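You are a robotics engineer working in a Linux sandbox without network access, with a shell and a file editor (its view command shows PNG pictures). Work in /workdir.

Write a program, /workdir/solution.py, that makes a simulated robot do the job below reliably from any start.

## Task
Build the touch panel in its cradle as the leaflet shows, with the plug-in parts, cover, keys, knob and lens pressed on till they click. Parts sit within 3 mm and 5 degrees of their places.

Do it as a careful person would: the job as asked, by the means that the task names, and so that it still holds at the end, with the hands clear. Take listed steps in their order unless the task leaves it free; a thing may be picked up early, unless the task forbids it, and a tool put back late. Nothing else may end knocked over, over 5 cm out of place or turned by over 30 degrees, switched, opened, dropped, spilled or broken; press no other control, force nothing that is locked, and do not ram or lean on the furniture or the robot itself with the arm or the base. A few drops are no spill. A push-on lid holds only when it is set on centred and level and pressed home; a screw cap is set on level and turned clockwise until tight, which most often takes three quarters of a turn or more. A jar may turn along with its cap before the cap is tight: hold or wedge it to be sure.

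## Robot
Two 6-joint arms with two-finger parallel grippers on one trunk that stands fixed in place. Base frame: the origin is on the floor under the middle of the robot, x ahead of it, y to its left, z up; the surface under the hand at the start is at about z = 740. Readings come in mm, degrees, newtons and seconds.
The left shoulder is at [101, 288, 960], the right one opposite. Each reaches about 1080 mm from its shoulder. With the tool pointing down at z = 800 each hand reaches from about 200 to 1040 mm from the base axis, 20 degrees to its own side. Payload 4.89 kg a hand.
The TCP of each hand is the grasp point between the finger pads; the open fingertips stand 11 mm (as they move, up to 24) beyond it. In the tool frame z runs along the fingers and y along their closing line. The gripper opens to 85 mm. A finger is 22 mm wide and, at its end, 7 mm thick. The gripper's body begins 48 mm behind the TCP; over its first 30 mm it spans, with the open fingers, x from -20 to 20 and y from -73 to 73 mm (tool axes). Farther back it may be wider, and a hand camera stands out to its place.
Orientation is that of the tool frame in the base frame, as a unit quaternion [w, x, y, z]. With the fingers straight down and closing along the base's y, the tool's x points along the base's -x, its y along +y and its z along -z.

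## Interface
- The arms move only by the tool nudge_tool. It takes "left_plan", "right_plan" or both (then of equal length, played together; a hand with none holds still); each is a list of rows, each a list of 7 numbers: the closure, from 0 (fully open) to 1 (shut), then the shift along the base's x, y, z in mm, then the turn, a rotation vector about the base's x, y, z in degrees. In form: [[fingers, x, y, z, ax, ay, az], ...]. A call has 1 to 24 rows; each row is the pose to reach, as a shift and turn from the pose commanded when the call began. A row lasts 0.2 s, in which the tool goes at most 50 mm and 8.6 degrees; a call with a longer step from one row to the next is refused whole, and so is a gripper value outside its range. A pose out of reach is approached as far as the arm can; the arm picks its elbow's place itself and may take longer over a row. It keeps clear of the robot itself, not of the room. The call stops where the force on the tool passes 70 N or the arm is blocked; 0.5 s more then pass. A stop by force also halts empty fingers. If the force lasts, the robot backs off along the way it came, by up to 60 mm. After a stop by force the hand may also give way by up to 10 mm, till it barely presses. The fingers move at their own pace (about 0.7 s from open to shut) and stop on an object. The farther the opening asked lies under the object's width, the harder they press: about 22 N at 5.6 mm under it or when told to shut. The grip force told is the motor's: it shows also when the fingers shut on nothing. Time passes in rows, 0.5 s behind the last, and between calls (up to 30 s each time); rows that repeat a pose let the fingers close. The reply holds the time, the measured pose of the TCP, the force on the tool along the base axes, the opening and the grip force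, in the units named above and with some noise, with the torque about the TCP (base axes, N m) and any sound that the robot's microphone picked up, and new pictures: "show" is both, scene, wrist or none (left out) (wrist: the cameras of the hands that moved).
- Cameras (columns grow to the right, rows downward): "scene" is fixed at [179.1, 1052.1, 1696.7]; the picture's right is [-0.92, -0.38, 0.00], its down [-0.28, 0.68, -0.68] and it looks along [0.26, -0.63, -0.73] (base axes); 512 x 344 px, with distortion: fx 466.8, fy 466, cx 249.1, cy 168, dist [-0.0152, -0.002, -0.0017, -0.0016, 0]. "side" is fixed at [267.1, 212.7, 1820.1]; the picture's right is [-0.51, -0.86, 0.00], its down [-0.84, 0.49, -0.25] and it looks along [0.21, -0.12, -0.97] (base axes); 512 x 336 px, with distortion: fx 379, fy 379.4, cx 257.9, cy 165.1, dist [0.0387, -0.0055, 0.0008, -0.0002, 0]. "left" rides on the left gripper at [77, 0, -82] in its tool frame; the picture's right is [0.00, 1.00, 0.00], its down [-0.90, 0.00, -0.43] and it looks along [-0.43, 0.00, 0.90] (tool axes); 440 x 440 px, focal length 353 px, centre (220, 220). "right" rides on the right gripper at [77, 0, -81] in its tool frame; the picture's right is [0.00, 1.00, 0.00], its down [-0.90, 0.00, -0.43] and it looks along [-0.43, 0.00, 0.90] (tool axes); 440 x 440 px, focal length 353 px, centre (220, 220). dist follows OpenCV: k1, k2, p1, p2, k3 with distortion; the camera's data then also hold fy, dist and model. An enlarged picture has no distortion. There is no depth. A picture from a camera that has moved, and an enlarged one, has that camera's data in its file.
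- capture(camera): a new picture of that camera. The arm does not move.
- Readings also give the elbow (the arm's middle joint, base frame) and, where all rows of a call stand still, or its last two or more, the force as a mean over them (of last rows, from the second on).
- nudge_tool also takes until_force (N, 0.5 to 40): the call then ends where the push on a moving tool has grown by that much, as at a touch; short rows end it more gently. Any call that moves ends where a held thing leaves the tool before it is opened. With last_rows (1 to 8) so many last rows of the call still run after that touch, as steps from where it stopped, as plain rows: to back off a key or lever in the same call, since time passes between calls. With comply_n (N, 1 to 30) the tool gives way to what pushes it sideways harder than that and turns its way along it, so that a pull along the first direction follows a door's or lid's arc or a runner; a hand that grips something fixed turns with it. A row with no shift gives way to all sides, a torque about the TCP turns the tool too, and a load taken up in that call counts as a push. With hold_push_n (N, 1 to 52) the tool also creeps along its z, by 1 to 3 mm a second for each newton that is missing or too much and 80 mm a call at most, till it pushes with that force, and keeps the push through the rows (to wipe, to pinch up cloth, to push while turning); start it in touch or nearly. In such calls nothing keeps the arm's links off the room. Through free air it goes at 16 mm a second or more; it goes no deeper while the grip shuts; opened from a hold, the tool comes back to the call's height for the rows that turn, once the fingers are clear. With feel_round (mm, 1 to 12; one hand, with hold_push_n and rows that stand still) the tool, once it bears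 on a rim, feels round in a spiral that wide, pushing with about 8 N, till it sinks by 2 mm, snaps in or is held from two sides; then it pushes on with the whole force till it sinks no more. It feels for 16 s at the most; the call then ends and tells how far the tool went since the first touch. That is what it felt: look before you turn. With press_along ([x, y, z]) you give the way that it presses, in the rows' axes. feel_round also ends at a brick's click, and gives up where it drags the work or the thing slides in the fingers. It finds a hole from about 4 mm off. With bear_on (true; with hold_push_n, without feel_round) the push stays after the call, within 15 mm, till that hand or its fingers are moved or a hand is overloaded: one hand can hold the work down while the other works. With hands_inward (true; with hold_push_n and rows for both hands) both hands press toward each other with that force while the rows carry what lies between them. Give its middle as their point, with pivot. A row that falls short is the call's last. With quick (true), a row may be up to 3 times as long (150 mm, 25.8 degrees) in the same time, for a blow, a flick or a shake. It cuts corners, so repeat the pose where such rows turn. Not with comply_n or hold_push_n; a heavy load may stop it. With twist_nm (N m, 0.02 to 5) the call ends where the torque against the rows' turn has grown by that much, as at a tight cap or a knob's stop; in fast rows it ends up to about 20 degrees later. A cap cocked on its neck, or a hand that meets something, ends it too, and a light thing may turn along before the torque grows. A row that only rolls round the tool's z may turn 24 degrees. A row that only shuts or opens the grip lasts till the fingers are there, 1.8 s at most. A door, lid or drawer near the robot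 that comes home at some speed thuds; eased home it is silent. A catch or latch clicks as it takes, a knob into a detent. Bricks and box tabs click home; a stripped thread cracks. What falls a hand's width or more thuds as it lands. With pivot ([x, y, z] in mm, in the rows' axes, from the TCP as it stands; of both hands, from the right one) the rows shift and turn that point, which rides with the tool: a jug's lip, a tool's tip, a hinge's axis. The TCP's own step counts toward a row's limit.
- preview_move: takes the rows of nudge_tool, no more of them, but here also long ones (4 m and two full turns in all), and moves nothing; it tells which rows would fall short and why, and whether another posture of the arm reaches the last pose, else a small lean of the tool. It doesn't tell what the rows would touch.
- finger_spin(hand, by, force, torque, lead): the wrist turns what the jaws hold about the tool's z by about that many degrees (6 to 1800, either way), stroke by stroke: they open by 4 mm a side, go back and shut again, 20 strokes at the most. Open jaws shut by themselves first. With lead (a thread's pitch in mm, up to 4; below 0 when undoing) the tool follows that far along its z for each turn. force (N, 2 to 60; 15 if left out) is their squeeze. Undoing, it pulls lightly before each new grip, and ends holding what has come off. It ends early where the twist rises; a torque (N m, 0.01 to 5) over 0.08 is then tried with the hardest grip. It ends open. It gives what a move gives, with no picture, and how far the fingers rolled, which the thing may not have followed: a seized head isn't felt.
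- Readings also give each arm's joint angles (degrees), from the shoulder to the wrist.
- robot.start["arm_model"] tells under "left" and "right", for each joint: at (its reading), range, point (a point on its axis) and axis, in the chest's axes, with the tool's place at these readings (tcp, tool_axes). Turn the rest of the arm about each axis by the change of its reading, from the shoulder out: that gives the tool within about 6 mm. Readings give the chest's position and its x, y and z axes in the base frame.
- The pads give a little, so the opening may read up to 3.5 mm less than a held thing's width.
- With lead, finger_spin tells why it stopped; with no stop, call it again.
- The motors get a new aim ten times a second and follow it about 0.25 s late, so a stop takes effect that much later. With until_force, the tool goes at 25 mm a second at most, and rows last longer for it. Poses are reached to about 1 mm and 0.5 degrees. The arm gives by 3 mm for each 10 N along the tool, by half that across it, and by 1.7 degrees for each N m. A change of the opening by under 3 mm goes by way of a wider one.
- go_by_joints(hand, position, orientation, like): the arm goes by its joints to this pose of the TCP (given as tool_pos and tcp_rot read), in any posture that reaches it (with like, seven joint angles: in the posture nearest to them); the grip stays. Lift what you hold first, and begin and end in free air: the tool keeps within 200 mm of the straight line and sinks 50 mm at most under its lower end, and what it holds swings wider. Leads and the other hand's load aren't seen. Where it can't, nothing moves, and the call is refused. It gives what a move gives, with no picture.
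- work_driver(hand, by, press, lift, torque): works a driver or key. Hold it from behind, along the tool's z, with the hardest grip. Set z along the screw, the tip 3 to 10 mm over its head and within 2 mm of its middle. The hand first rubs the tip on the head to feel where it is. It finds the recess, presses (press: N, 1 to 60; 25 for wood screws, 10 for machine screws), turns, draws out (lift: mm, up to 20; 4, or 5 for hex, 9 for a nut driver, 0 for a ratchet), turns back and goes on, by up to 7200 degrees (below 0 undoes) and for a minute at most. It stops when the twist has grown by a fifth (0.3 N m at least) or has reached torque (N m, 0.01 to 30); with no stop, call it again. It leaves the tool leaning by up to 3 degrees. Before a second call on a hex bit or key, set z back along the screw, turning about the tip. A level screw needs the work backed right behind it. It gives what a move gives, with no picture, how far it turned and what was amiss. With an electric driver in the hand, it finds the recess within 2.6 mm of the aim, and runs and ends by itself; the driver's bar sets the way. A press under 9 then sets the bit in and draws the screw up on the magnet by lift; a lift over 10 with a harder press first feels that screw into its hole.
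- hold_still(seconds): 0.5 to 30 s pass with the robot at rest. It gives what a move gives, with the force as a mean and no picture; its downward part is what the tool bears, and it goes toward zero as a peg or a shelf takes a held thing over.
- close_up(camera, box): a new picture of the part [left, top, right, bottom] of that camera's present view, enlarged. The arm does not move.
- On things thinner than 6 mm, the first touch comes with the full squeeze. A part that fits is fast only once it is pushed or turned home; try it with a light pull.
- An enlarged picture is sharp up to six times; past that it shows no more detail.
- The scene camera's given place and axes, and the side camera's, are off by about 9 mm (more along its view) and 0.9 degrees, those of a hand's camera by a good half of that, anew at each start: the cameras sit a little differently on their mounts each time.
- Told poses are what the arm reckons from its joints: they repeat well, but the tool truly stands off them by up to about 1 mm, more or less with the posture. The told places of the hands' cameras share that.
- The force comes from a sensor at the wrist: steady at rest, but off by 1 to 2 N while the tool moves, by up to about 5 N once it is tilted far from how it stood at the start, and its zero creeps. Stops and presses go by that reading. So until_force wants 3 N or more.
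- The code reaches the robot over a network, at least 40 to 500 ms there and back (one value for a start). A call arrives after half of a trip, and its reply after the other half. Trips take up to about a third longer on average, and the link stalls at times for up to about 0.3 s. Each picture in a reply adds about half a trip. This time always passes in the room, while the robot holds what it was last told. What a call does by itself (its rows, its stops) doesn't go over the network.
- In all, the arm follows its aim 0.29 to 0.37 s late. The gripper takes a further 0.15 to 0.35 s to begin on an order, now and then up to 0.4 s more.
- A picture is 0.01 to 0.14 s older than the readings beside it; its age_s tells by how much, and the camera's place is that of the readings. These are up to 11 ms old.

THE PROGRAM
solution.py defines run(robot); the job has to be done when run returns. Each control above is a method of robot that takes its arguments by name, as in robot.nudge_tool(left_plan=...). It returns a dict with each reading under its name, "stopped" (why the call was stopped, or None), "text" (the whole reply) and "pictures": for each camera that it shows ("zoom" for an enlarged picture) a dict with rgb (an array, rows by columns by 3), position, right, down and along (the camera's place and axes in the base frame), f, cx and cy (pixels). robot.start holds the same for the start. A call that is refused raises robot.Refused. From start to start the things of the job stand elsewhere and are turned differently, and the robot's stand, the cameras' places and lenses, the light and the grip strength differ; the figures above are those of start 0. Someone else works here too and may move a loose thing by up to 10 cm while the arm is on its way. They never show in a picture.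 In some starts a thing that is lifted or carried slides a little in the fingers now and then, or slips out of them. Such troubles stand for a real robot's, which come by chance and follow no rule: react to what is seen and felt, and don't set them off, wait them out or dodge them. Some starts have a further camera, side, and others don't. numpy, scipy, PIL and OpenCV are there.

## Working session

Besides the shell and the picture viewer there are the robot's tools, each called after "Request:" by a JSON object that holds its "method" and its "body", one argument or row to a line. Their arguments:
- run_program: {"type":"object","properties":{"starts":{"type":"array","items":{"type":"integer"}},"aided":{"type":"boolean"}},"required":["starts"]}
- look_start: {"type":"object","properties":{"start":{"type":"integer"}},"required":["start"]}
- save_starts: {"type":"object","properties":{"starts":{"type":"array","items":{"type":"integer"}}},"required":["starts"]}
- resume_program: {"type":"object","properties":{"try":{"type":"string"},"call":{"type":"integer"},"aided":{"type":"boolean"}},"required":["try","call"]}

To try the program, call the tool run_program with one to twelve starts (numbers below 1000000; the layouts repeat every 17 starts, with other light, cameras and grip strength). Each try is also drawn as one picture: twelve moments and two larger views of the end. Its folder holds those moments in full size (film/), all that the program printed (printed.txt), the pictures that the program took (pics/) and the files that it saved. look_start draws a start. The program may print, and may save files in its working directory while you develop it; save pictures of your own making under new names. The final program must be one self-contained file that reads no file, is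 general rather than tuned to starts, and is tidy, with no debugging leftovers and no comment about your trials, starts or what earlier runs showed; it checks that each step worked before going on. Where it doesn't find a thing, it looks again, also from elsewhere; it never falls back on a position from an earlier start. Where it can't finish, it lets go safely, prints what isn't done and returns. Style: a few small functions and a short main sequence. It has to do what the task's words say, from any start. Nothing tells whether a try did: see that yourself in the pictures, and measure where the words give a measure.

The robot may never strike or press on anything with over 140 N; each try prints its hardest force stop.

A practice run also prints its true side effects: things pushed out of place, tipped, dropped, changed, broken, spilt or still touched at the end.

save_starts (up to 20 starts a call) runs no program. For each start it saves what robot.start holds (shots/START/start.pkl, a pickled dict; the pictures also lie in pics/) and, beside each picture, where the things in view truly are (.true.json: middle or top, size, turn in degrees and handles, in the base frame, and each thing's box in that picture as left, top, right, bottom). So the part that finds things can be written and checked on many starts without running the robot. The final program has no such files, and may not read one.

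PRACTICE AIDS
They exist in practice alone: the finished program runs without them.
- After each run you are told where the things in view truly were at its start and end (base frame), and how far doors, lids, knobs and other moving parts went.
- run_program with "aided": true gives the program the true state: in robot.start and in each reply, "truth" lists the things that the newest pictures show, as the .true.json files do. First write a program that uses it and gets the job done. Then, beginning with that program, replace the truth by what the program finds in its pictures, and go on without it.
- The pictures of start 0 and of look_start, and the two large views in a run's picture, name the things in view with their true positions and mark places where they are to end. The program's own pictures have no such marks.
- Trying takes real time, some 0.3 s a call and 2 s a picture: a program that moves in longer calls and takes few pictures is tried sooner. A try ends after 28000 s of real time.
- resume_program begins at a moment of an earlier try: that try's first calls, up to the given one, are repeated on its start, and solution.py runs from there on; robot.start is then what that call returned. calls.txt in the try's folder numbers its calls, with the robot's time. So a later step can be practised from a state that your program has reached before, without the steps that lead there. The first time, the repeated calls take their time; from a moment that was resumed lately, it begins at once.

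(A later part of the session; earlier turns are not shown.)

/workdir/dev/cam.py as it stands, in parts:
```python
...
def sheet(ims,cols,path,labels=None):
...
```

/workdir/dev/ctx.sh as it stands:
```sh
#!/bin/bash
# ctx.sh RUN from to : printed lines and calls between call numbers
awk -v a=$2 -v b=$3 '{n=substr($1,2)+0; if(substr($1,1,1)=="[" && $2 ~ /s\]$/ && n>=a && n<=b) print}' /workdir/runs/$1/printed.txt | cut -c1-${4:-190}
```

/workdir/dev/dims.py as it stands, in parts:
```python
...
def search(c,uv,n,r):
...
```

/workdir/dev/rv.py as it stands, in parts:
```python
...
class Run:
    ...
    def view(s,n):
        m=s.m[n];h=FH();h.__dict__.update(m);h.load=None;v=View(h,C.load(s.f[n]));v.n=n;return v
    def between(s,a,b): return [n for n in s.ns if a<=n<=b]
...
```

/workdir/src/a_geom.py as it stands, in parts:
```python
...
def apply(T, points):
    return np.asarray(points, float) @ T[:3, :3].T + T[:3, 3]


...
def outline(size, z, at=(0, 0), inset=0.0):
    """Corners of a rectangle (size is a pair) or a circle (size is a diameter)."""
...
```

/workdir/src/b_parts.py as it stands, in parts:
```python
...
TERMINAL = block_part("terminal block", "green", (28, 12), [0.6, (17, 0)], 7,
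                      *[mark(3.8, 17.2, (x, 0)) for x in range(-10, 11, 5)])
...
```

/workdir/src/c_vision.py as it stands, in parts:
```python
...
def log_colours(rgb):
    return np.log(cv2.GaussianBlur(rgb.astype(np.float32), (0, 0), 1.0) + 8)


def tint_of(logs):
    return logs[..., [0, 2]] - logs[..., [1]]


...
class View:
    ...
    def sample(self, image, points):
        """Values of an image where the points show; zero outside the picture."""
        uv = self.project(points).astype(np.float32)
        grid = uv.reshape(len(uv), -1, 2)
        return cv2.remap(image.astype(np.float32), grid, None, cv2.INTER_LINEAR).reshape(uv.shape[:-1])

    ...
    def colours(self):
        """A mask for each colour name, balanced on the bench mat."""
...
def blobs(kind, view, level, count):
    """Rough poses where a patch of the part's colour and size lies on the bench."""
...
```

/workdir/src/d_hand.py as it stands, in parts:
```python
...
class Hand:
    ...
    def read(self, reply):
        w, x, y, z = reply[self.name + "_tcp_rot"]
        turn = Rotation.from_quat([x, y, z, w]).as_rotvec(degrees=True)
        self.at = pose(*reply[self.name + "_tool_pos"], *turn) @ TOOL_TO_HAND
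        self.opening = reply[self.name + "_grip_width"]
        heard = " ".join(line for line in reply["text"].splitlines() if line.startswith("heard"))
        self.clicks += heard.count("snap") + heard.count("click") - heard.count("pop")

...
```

```bash
cd /workdir && dev/ctx.sh 010_start8 456 506 | grep -E "grasp|BUMP|gripped"; cat > /tmp/d.py <<'E'
import sys; sys.path.insert(0,'/workdir/dev')
from rv import *
r=Run('010_start2');v=r.view(153)
ims=[v.rgb,np.uint8(np.dstack([v.colours['white'],v.colours['green'],v.colours['bench']]))*255]
print(blobs(TERMINAL,v,740,3))
r=Run('010_start8');ims+=[r.view(n).rgb for n in r.between(456,465)]
r=Run('010_start11');ims+=[r.view(n).rgb for n in r.between(404,413)]
C.sheet([cv2.resize(i,(380,380),interpolation=cv2.INTER_AREA) for i in ims],4,'/workdir/view/s.png')
E
python3 /tmp/d.py
```

```text
[461 654s] grasp left 4.56 (670.9 595.5 761.3 yaw -9.9 tilt 0.5) (624.5 149.0 806.5 yaw -90.1 tilt 0.0) 54
[464 665s] BUMP [-0.1  0.3 -4.3 -0.3 -0.3  0.1]
[474 673s] grasp left 5.65 (637.4 600.8 761.1 yaw -10.0 tilt 0.3) (624.6 183.0 806.7 yaw -90.1 tilt 0.0) 54
[477 681s] BUMP [-0.3  0.3 -4.8 -0.3 -0.2  0. ]
[487 690s] grasp left 7.1 (658.9 597.2 761.1 yaw -10.0 tilt 0.1) (624.5 161.0 805.6 yaw -90.1 tilt 0.0) 54
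[490 697s] BUMP [-0.5 -0.  -4.7 -0.  -0.4  0. ]
[500 706s] grasp left 6.99 (680.8 593.3 761.1 yaw -10.0 tilt 0.3) (624.5 139.0 806.3 yaw -90.1 tilt 0.0) 54
[504 715s] BUMP [ 0.  -0.2 -4.6 -0.1  0.1 -0.1]
[506 718s] gripped 42.5 54 [ 0.34 -0.22 -7.84  0.06  0.09 -0.12]
[]
```

View /workdir/view/s.png

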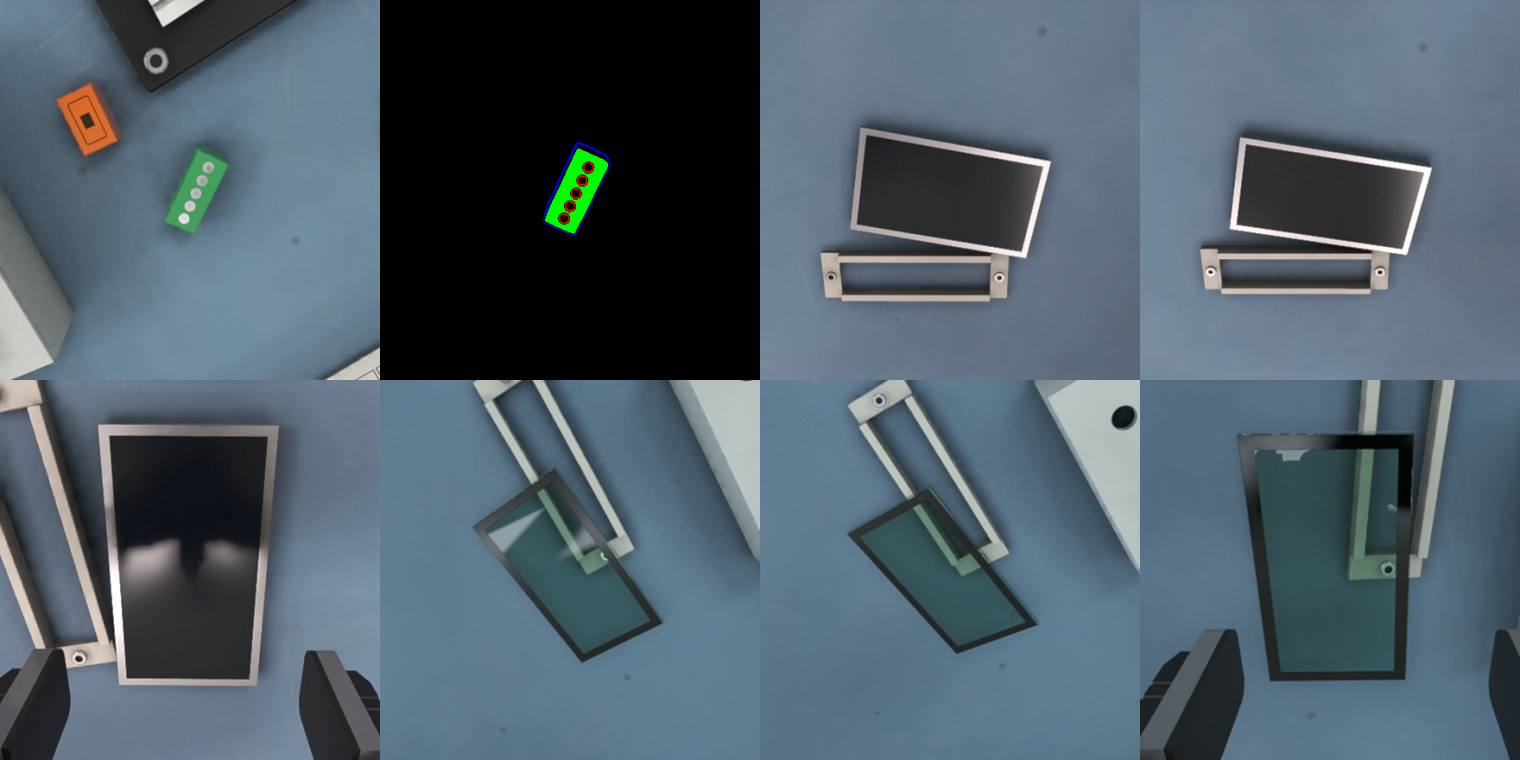

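```bash
cd /workdir && cat > /tmp/d.py <<'E'
import sys; sys.path.insert(0,'/workdir/dev')
from rv import *
for s in (0,1,2,3,4,5,6,8,9,10,11,12):
    r=Run(f'010_start{s}');o=[]
    for h,ns in(('left',(25,)),('right',r.between(46,54)[:1])):
        v=r.view(ns[0]);cr=r.m[r.ns[-1]]['cradle']
        ring=np.array([apply(cr,outline(d,0)) for d in(280,300,320)]).reshape(-1,3)
        L=log_colours(v.rgb);c=np.array([v.sample(L[...,i],ring) for i in range(3)]).T;c=np.median(c[c[:,0]>2],0)
        o.append((v.hand.name,tint_of(v.hand.mat).round(2),tint_of(c).round(2),round(float(v.hand.mat.mean()-c.mean()),2)))
    print(s,*o)
r=Run('010_start2');print([(n,tint_of(np.median(log_colours(r.view(n).rgb).reshape(-1,3),0)).round(2),r.view(n).hand.name) for n in (153,160,163,166)])
E
python3 /tmp/d.py | sed 's/array//g; s/, dtype=float32//g'
```

```text
Traceback (most recent call last):
  File "/tmp/d.py", line 9, in <module>
    o.append((v.hand.name,tint_of(v.hand.mat).round(2),tint_of(c).round(2),round(float(v.hand.mat.mean()-c.mean()),2)))
              ^^^^^^^^^^^
AttributeError: 'FH' object has no attribute 'name'
```

```bash
cd /workdir; sed -i "s/h.load=None;v=View/h.load=None;h.name=m['hand'];v=View/" dev/rv.py && python3 /tmp/d.py | sed 's/array//g; s/, dtype=float32//g'
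```

```text
0 ('left', ([-0.16,  0.11]), ([-0.16,  0.13]), -0.02) ('right', ([-0.14,  0.09]), ([-0.15,  0.1 ]), 0.06)
1 ('left', ([-0.18,  0.12]), ([-0.18,  0.12]), 0.0) ('right', ([-0.14,  0.1 ]), ([-0.15,  0.1 ]), 0.13)
2 ('left', ([-0.2 ,  0.13]), ([-0.19,  0.13]), 0.04) ('right', ([-0.31,  0.  ]), ([-0.19,  0.12]), 0.23)
3 ('left', ([-0.22,  0.13]), ([-0.19,  0.12]), 0.07) ('right', ([-0.2 ,  0.14]), ([-0.2 ,  0.13]), 0.02)
4 ('left', ([-0.17,  0.1 ]), ([-0.16,  0.1 ]), 0.06) ('right', ([-0.21,  0.11]), ([-0.21,  0.12]), 0.09)
5 ('left', ([-0.21,  0.13]), ([-0.22,  0.13]), 0.08) ('right', ([-0.23,  0.16]), ([-0.24,  0.15]), 0.15)
6 ('left', ([-0.25,  0.15]), ([-0.24,  0.15]), 0.1) ('right', ([-0.36,  0.18]), ([-0.36,  0.18]), 0.11)
8 ('left', ([-0.14,  0.13]), ([-0.14,  0.13]), 0.06) ('right', ([-0.15,  0.16]), ([-0.16,  0.16]), 0.04)
9 ('left', ([-0.22,  0.19]), ([-0.22,  0.19]), 0.03) ('right', ([-0.21,  0.18]), ([-0.23,  0.18]), 0.09)
10 ('left', ([-0.17,  0.13]), ([-0.16,  0.13]), 0.04) ('right', ([-0.21,  0.14]), ([-0.22,  0.13]), 0.07)
11 ('left', ([-0.19,  0.12]), ([-0.19,  0.11]), -0.03) ('right', ([-0.25,  0.15]), ([-0.25,  0.15]), 0.08)
12 ('left', ([-0.13,  0.08]), ([-0.13,  0.08]), 0.05) ('right', ([-0.12,  0.08]), ([-0.12,  0.08]), -0.04)
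[(153, ([-0.18,  0.12]), 'right'), (160, ([-0.2 ,  0.14]), 'left'), (163, ([-0.21,  0.13]), 'left'), (166, ([-0.2 ,  0.13]), 'left')]
```

```bash
cd /workdir && for s in 0 1 2 3 4 5 6 8 9 10 11 12; do python3 - $s <<'E'
import sys,re
d=f'/workdir/runs/010_start{sys.argv[1]}'
L=open(d+'/printed.txt').read().split('\n');calls=open(d+'/calls_full.txt').read().split('\n')
c=[int(l[1:].split()[0]) for l in L if 'CHECK back' in l][0]
g=[int(l[1:].split()[0]) for l in L if ' gripped ' in l and int(l[1:].split()[0])<c][-1]
print(sys.argv[1],g,[re.search(r'\] ([\d.]+) ([\d.]+) \[',x).group(1) for x in calls[g-1:c-5] if 'nudge' in x],re.search(r'\] ([\d.]+) ([\d.]+) \[',calls[g-1]).group(2))
E
done; dev/ctx.sh 010_start1 81 96 | grep -E "held|down";  dev/ctx.sh 010_start10 81 98 | grep -E "held|down"; dev/ctx.sh 010_start0 81 96 | grep -E "held|down"; python3 dev/rv.py 5 300 010_start1 84-88 010_start10 85-89 010_start0 84 88 010_start12 84-88
```

```text
0 81 ['5.6', '5.6', '5.6', '5.6', '5.6', '5.6', '5.6', '12.8'] 20.3
1 81 ['5.8', '5.8', '5.8', '5.8', '5.8', '5.8', '5.8', '12.8'] 41.6
2 81 ['5.5', '5.5', '5.5', '5.5', '5.5', '5.5', '5.5', '12.8'] 22.6
3 81 ['5.5', '5.5', '5.5', '5.5', '5.5', '5.5', '5.5', '12.7'] 32.6
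4 95 ['5.6', '5.6', '5.6', '5.6', '5.6', '5.6', '5.6', '5.6', '5.6', '5.6', '5.6', '5.6', '12.8'] 21.5
5 81 ['5.6', '5.6', '5.6', '5.6', '5.6', '5.6', '5.6', '12.8'] 26.6
6 123 ['5.6', '5.6', '5.6', '5.6', '5.6', '5.6', '5.6', '5.6', '5.6', '5.6', '12.8'] 42.2
8 82 ['5.6', '5.6', '5.6', '5.6', '5.6', '5.6', '5.6', '5.6', '5.6', '5.6', '12.7'] 43.1
9 82 ['5.6', '5.6', '5.6', '5.6', '5.6', '5.6', '5.6', '12.8'] 37.4
10 82 ['5.8', '5.8', '5.8', '5.8', '5.8', '5.8', '5.8', '12.8'] 33.9
11 82 ['5.6', '5.6', '5.6', '5.6', '5.6', '5.6', '5.6', '5.6', '5.6', '5.6', '12.8'] 32.7
12 82 ['5.7', '5.7', '5.7', '5.7', '5.7', '5.7', '5.7', '12.8'] 35.9
[84 151s] held [([-0.85, -0.25, 0.61, -0.21, -0.16, -0.12], 0.67), ([-0.83, -0.22, 0.63, -0.22, -0.15, -0.07], 0.67)]
[86 155s] held [([-0.91, 0.07, 0.73, -0.14, -0.22, -0.64], 0.59), ([3.53, 0.45, -8.21, 0.31, -9.78, 0.27], 0.65)]
[88 158s] held [([0.02, 0.64, -0.25, 0.56, -0.38, 0.1], 0.64), ([0.03, 0.63, -0.12, 0.45, -0.47, 0.09], 0.64)]
[90 163s] down 5 [ 0.15  0.06  2.87 -0.18  0.01 -0.19] 0
[85 136s] held [([-0.6, 0.48, 0.12, 0.31, 0.03, 0.26], 0.51), ([8.37, 0.86, -7.43, 0.7, -10.89, 0.14], 0.57)]
[87 140s] held [([-0.51, 0.16, 1.19, 0.33, -0.15, 0.2], 0.57), ([-6.42, 0.19, -0.86, 0.54, -0.06, 0.15], 0.73)]
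[89 143s] held [([-0.33, -0.17, 0.63, -0.17, -0.18, 0.07], 0.73), ([0.4, -0.21, -2.38, -0.21, -5.78, 0.09], 0.61)]
[91 148s] down 5 [ 0.36  0.06  1.34  0.22  0.28 -0.13] 0
[84 138s] held [([-0.01, 0.79, -0.15, 0.31, 0.22, 0.16], 0.86), ([0.3, 0.88, -4.31, 0.94, 1.45, 0.24], 0.88)]
[86 142s] held [([-0.16, 0.09, -0.1, 0.28, -0.22, 0.12], 0.83), ([-0.16, 0.1, -0.13, 0.29, -0.22, 0.12], 0.83)]
[88 144s] held [([-0.08, -0.08, -0.88, 0.33, 0.27, -0.02], 0.8), ([-0.2, -0.06, 1.16, 0.07, -0.32, -0.02], 0.81)]
[90 149s] down 5 [-0.02 -0.1   2.44 -0.2   0.14  0.01] 0
```

View /workdir/view/s.png

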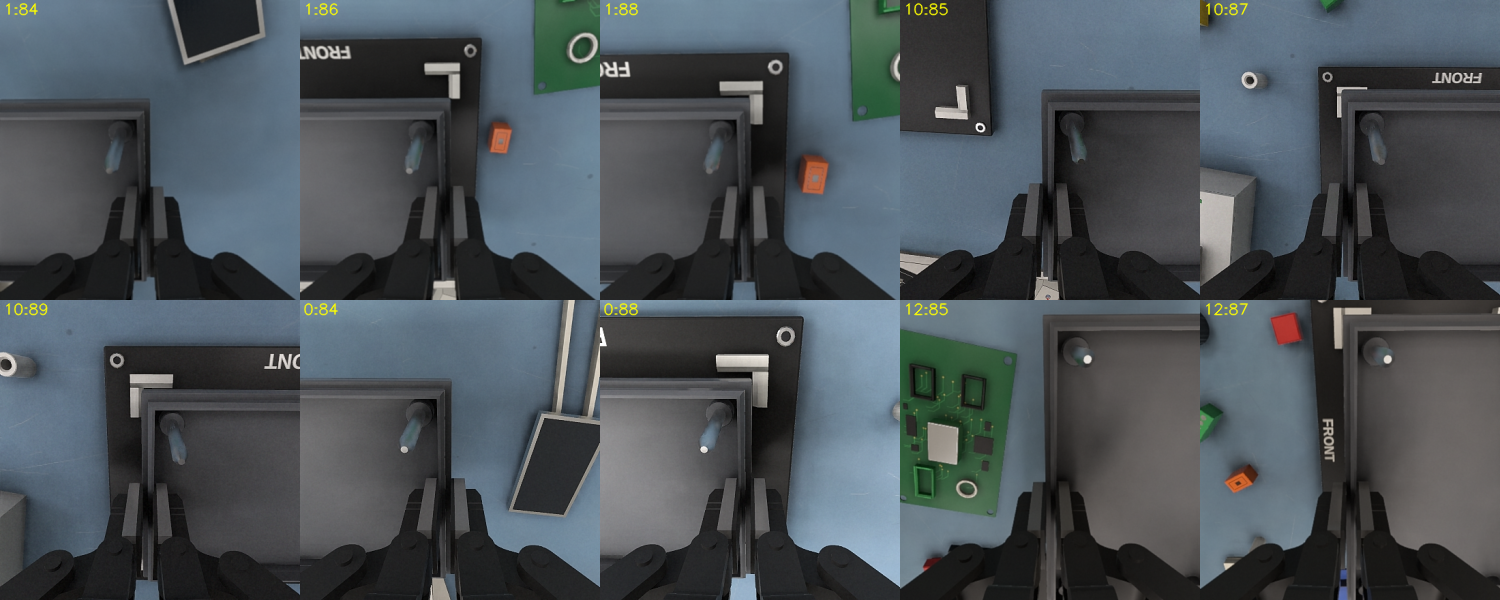

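```bash
cd /workdir && cat build.sh && wc -l src/*.py && cat src/a_geom.py src/b_parts.py
```

```text
#!/bin/bash
# build.sh dev|final
cd /workdir && python3 - "$1" <<'P'
import sys,re
s='\n\n'.join(open(f'src/{f}.py').read().rstrip('\n')+'\n' for f in('a_geom','b_parts','c_vision','d_hand','e_job'))
if sys.argv[1]=='final': s=re.sub(r'(?m)^ *(log|keep)\(.*\n','',s)
else:
    s+='\n\n'+open('src/z_dev.py').read()
    if sys.argv[1]!='dev': s+='\n\n'+open(f'src/{sys.argv[1]}.py').read()
compile(s,'solution.py','exec');open('solution.py','w').write(s);print(len(s.split('\n')),'lines')
P
  145 src/a_geom.py
  135 src/b_parts.py
  261 src/c_vision.py
  147 src/d_hand.py
  467 src/e_job.py
   26 src/x_pop.py
   35 src/z_dev.py
 1216 total
"""Builds the touch panel in its cradle, in the order of the leaflet.

Each part is found by its colour and then by fitting its edges in the pictures
of a hand camera. Lengths are in mm, angles in degrees, forces in newtons.
"""
from dataclasses import dataclass
from functools import cached_property
from itertools import product

import cv2
import numpy as np
from scipy.spatial.transform import Rotation

# ---------------------------------------------------------------- poses

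UP = np.array([0.0, 0.0, 1.0])


def pose(x=0.0, y=0.0, z=0.0, ax=0.0, ay=0.0, az=0.0):
    """A 4x4 pose from a shift (mm) and a rotation vector (degrees)."""
    T = np.eye(4)
    T[:3, :3] = cv2.Rodrigues(np.radians([ax, ay, az]))[0]
    T[:3, 3] = x, y, z
    return T


def inv(T):
    return np.linalg.inv(T)


def apply(T, points):
    return np.asarray(points, float) @ T[:3, :3].T + T[:3, 3]


def norm(v):
    return np.linalg.norm(v, axis=-1)


def unit(v):
    return v / np.maximum(norm(v), 1e-9)[..., None]


def wrap(angle, period=360.0):
    return (angle + period / 2) % period - period / 2


def yaw_of(T):
    return np.degrees(np.arctan2(T[1, 0], T[0, 0]))


def tilt_of(T):
    return np.degrees(np.arccos(np.clip(T[2, 2], -1, 1)))


def step_between(A, B):
    """Shift and turn, in base axes, that lead from pose A to pose B."""
    turn = Rotation.from_matrix(B[:3, :3] @ A[:3, :3].T).as_rotvec(degrees=True)
    return np.r_[B[:3, 3] - A[:3, 3], turn]


def stepped(T, step):
    """T after a shift and a turn about its own origin, both in base axes."""
    S = pose(*step)
    S[:3, :3] = S[:3, :3] @ T[:3, :3]
    S[:3, 3] += T[:3, 3]
    return S


def raised(T, dz):
    return pose(z=dz) @ T


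# ---------------------------------------------------------------- shapes

CORNERS = np.array([[1, 1], [-1, 1], [-1, -1], [1, -1]])


def outline(size, z, at=(0, 0), inset=0.0):
    """Corners of a rectangle (size is a pair) or a circle (size is a diameter)."""
    if np.isscalar(size):
        a = np.linspace(0, 2 * np.pi, 36 if size > 11 else 16, endpoint=False)
        xy = (size / 2 - inset) * np.c_[np.cos(a), np.sin(a)]
    else:
        xy = (np.array(size) / 2 - inset) * CORNERS
    return np.c_[xy + at, np.full(len(xy), z)]


def edge_table(*columns):
    """One row for each edge: its two ends and the normals of its two faces."""
    return np.stack(np.broadcast_arrays(*columns), -2).reshape(-1, 4, 3)


def solid(size, profile, at=(0, 0), drawn=True, opaque=True):
    """A convex body as (edges, planes, vertices); profile lists z or (z, inset)."""
    levels = [(p, 0.0) if np.isscalar(p) else p for p in profile]
    V = np.array([outline(size, z, at, inset) for z, inset in levels])
    W = np.roll(V, -1, 1)
    sides = unit(np.cross((W - V)[:-1], V[1:] - V[:-1]))
    cap = np.broadcast_to(UP, V[:1].shape)
    faces = np.concatenate([-cap, sides, cap])
    edges = np.concatenate([edge_table(V, W, faces[:-1], faces[1:]),
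                            edge_table(V[:-1], V[1:], sides, np.roll(sides, 1, 1))])
    planes = np.c_[sides.reshape(-1, 3), -(sides * V[:-1]).sum(-1).ravel()]
    planes = np.vstack([planes, [0, 0, -1, levels[0][0]], [0, 0, 1, -levels[-1][0]]])
    return edges if drawn else edges[:0], planes if opaque else None, V.reshape(-1, 3)


def mark(size, z, at=(0, 0)):
    """The rim of a hole or of a print on a face that looks up."""
    V = outline(size, z, at)
    return edge_table(V, np.roll(V, -1, 0), UP, UP), None, V


class Shape:
    """Some solids and marks, with points along their edges."""

    def __init__(self, spacing, *pieces):
        edges = np.concatenate([p[0] for p in pieces])
        self.hulls = [p[1] for p in pieces if p[1] is not None]
        self.vertices = [p[2] for p in pieces]
        lengths = norm(edges[:, 1] - edges[:, 0])
        counts = np.ceil(lengths / spacing).astype(int)
        along = np.concatenate([(np.arange(n) + 0.5) / n for n in counts])[:, None]
        a, b, self.face1, self.face2 = np.repeat(edges, counts, 0).transpose(1, 0, 2)
        self.points = a + (b - a) * along
        self.tangents = unit(b - a)
        bend = (self.face1 * self.face2).sum(1)
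        self.sharp = (bend < 0.8) | (bend > 0.99999)

    def hides(self, points, eye):
        """Which of the points the solids hide from the eye (in the shape's frame)."""
        hidden = np.zeros(len(points), bool)
        for planes in self.hulls:
            depth = points @ planes[:, :3].T + planes[:, 3] + 0.03
            rate = (eye - points) @ planes[:, :3].T + 1e-9
            enter = np.where(rate < 0, -depth / rate, 0).max(1)
            hidden |= enter < np.where(rate > 0, -depth / rate, 1).min(1)
        return hidden

    def edges_from(self, eye):
        """Indices of the points that show as an edge from the eye."""
        rays = eye - self.points
        front1, front2 = (rays * self.face1).sum(1) > 0, (rays * self.face2).sum(1) > 0
        index = np.flatnonzero((front1 != front2) | (front1 & self.sharp))
        return index[~self.hides(self.points[index], eye)]
# ---------------------------------------------------------------- the parts
# A part's frame has its origin under its middle; seen from the panel's front,
# x runs to the right, y to the back and z up.

@dataclass(eq=False)
class Kind:
    name: str
    colour: str
    size: object            # footprint: (length, width) or a diameter
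    height: float           # of its main body
    symmetry: float         # the least turn about z that leaves it the same
    shape: Shape
    grips: tuple = ()       # (x, y, fingertip height, yaw of the hand, width held)
    clicks: bool = False    # when it is pressed home

    @property
    def radius(self):
        return norm(outline(self.size, 0)).max()

    @property
    def small(self):
        return self.radius < 30


def brackets(inner, thick, arm, profile, at=(0, 0), bevel=0.0):
    """Four L-shaped corner guides round a pocket of half size inner."""
    (x, y), (low, high) = inner, profile
    walls = [((arm + thick, thick), (x + (thick - arm) / 2, y + thick / 2), (0, 1)),
             ((thick, arm), (x + thick / 2, y - arm / 2), (1, 0))]
    return [solid(size, [low, high - bevel, (high, bevel * (CORNERS * c * side < 0))], c * mid + at)
            for c in CORNERS for size, mid, side in walls]


def round_part(name, colour, diameter, profile, tips, *marks, clicks=True):
    shape = Shape(1.0, solid(diameter, profile), *marks)
    return Kind(name, colour, diameter, profile[-1][0], 15, shape, ((0, 0, tips, 0, diameter),), clicks)


def block_part(name, colour, size, profile, tips, *marks):
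    square = size[0] == size[1]
    grips = ((0, 0, tips, 0, size[1]), (0, 0, tips, 90, size[0]))
    return Kind(name, colour, size, profile[-1][0], 90 if square else 180,
                Shape(1.0, solid(size, profile), *marks), grips[:1] if square else grips, True)


def pane(name, colour, thick, window):
    shape = Shape(3.0, solid((96, 54), [0, thick]), mark(window, thick))
    return Kind(name, colour, (96, 54), thick, 180, shape,
                tuple((x, 0, -1.5, 0, 54) for x in (0, 12, -12, 22, -22)))


POSTS = CORNERS * (72, 42)
WINDOW = (-12, 14)
KEY_HOLES = {"green": (-54, -33), "yellow": (-24, -33), "blue": (6, -33), "red": (36, -33)}
LENS_HOLE, SHAFT = (64, -33), (64, 14)
RELAY_SOCKETS, TERMINAL_SOCKET, BUZZER_SOCKET = [(-44, 19), (-44, -19)], (46, -19), (46, 19)

CRADLE = Kind("cradle", "black", (215, 155), 10, 360, Shape(
    4.0, solid((215, 155), [0.3, 9.7]), *brackets((85.45, 55.45), 7.2, 16, (10, 17), bevel=2.5),
    *[mark(7.8, 12.3, c * (100.6, 70.6)) for c in CORNERS]))
SHELL = Kind("back shell", "grey", (170, 110), 14, 180, Shape(
    4.0, solid((170, 110), [2.3, 7.8]), solid((163.6, 103.6), [7.8, 11.9], opaque=False),
    solid((163.5, 103.5), [7.8, 9.8], drawn=False), mark((158.8, 98.8), 14),
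    *[solid(4.8, [12, 39.2, (43, 1.4)], at) for at in POSTS]),
    ((0, -52.2, 4, 0, 5.6), (25, -52.2, 4, 0, 5.6), (-25, -52.2, 4, 0, 5.6), (82.2, 0, 4, 90, 5.6)))
BOARD = Kind("circuit board", "green", (156, 96), 1.6, 360, Shape(
    3.0, solid((156, 96), [0, 1.6]), solid((33.6, 23.5), [1.6, 13.1]),
    *[solid((24.4, 17.4), [1.6, 6.3], at) for at in RELAY_SOCKETS],
    solid((32.6, 16.6), [1.6, 6.6], TERMINAL_SOCKET), solid(19.2, [1.6, 5.5], BUZZER_SOCKET),
    *[mark(6.25, 1.6, at) for at in POSTS]),
    ((0, 0, 4, 0, 24), (0, 0, 4, 90, 34)))
CARRIER = Kind("display carrier", "blue or black", (156, 96), 2.4, 360, Shape(
    3.0, solid((156, 96), [0, 2.4]), solid((105.8, 13.8), [2.4, 10.3], (-9, -33)),
    *brackets((48.55, 27.5), 2.35, 10, (2.4, 11.6), WINDOW, bevel=1.2),
    *[mark(7.4, 11, at) for at in KEY_HOLES.values()], *[mark(6.25, 2.4, at) for at in POSTS]),
    ((-5, -33, 3.6, 0, 14),))
DISPLAY = pane("display module", "neutral", 6.6, (89.8, 47.8))
GLASS = pane("cover glass", "tinted", 2.8, (86, 44))
COVER = Kind("front cover", "white", (170, 110), 42.4, 360, Shape(
    3.0, solid((170, 110), [0, 42.4]), mark((90, 48), 42.4, WINDOW), mark(9, 42.4, LENS_HOLE),
    solid((101.9, 3.9), [42.4, 55.2], (-12, 42)), solid(5.9, [44.4, 53.7], SHAFT),
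    *[solid((3.9, 48), [42.4, 55.2], (x, 16)) for x in (-61, 37)],
    *[mark((10, 10), 42.4, at) for at in KEY_HOLES.values()],
    *[mark((14, 3), 42.4, (x, -47)) for x, _ in KEY_HOLES.values()]),
    ((0, 42, 44, 0, 4), (37, 8, 44, 90, 4)), True)
SPACER = round_part("spacer", "white", 12, [0.5, (21.8, 0)], 12, mark(7.8, 21.8), clicks=False)
BUZZER = round_part("buzzer", "black", 14, [0.5, (14.4, 0)], 6, mark(2.6, 14.5))
KNOB = round_part("knob", "black", 24.4, [1, 14.7, (16.4, 1.1)], 4)
LENS = round_part("lens", "amber", 15, [4.9, 14, (17, 1.5)], 6.5)
RELAY = block_part("relay", "orange", (20, 13), [0.8, (16, 0)], 7)
TERMINAL = block_part("terminal block", "green", (28, 12), [0.6, (17, 0)], 7,
                      *[mark(3.8, 17.2, (x, 0)) for x in range(-10, 11, 5)])
KEYS = {colour: block_part(colour + " key cap", colour, (16, 16), [5, 15, (16, 1)], 7)
        for colour in KEY_HOLES}


@dataclass(eq=False)
class Step:
    kind: Kind
    host: Kind              # the part that it sits on
    seat: np.ndarray        # its pose on that part
    entry: float            # how far over its seat it first meets something


STEPS = [
    Step(SHELL, CRADLE, pose(0, 0, 10), 7),
    Step(BOARD, SHELL, pose(0, 0, 10), 33),
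    Step(BUZZER, BOARD, pose(*BUZZER_SOCKET, 1.6), 4),
    Step(TERMINAL, BOARD, pose(*TERMINAL_SOCKET, 1.6), 5),
    *[Step(RELAY, BOARD, pose(*at, 1.6), 5) for at in RELAY_SOCKETS],
    *[Step(SPACER, SHELL, pose(*at, 11.6), 31.4) for at in POSTS[[1, 0, 2, 3]]],
    Step(CARRIER, SHELL, pose(0, 0, 33.6), 9.4),
    Step(DISPLAY, CARRIER, pose(*WINDOW, 2.4), 9.4),
    Step(GLASS, CARRIER, pose(*WINDOW, 9.2), 3),
    Step(COVER, SHELL, pose(0, 0, 8), 38),
    *[Step(KEYS[colour], COVER, pose(*at, 37.4), 5) for colour, at in KEY_HOLES.items()],
    Step(LENS, COVER, pose(*LENS_HOLE, 37.4), 5),
    Step(KNOB, COVER, pose(*SHAFT, 44.4), 9.5),
]


def tip_reach(opening):
    """How far the fingertips stand beyond the TCP at this opening."""
    return np.interp(opening, [0, 13, 25, 43, 54, 64, 75, 85],
                     [23.9, 24.3, 24.0, 22.2, 20.3, 17.9, 14.6, 10.9])


def fingers(opening):
    """The gripper's fingers in the hand's frame: z up, y along the closing line."""
    tip, pieces = -tip_reach(opening), []
    for side in (-1, 1):
        for width, near, far, low, high in ((22, 0.5, 7, 0, 38), (16, 7, 13, 6, 38), (34, 0, 32, 36, 70)):
            middle = side * (opening + near + far) / 2
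            pieces.append(solid((width, far - near), [tip + low, tip + high], (0, middle)))
    return Shape(4.0, *pieces)
```

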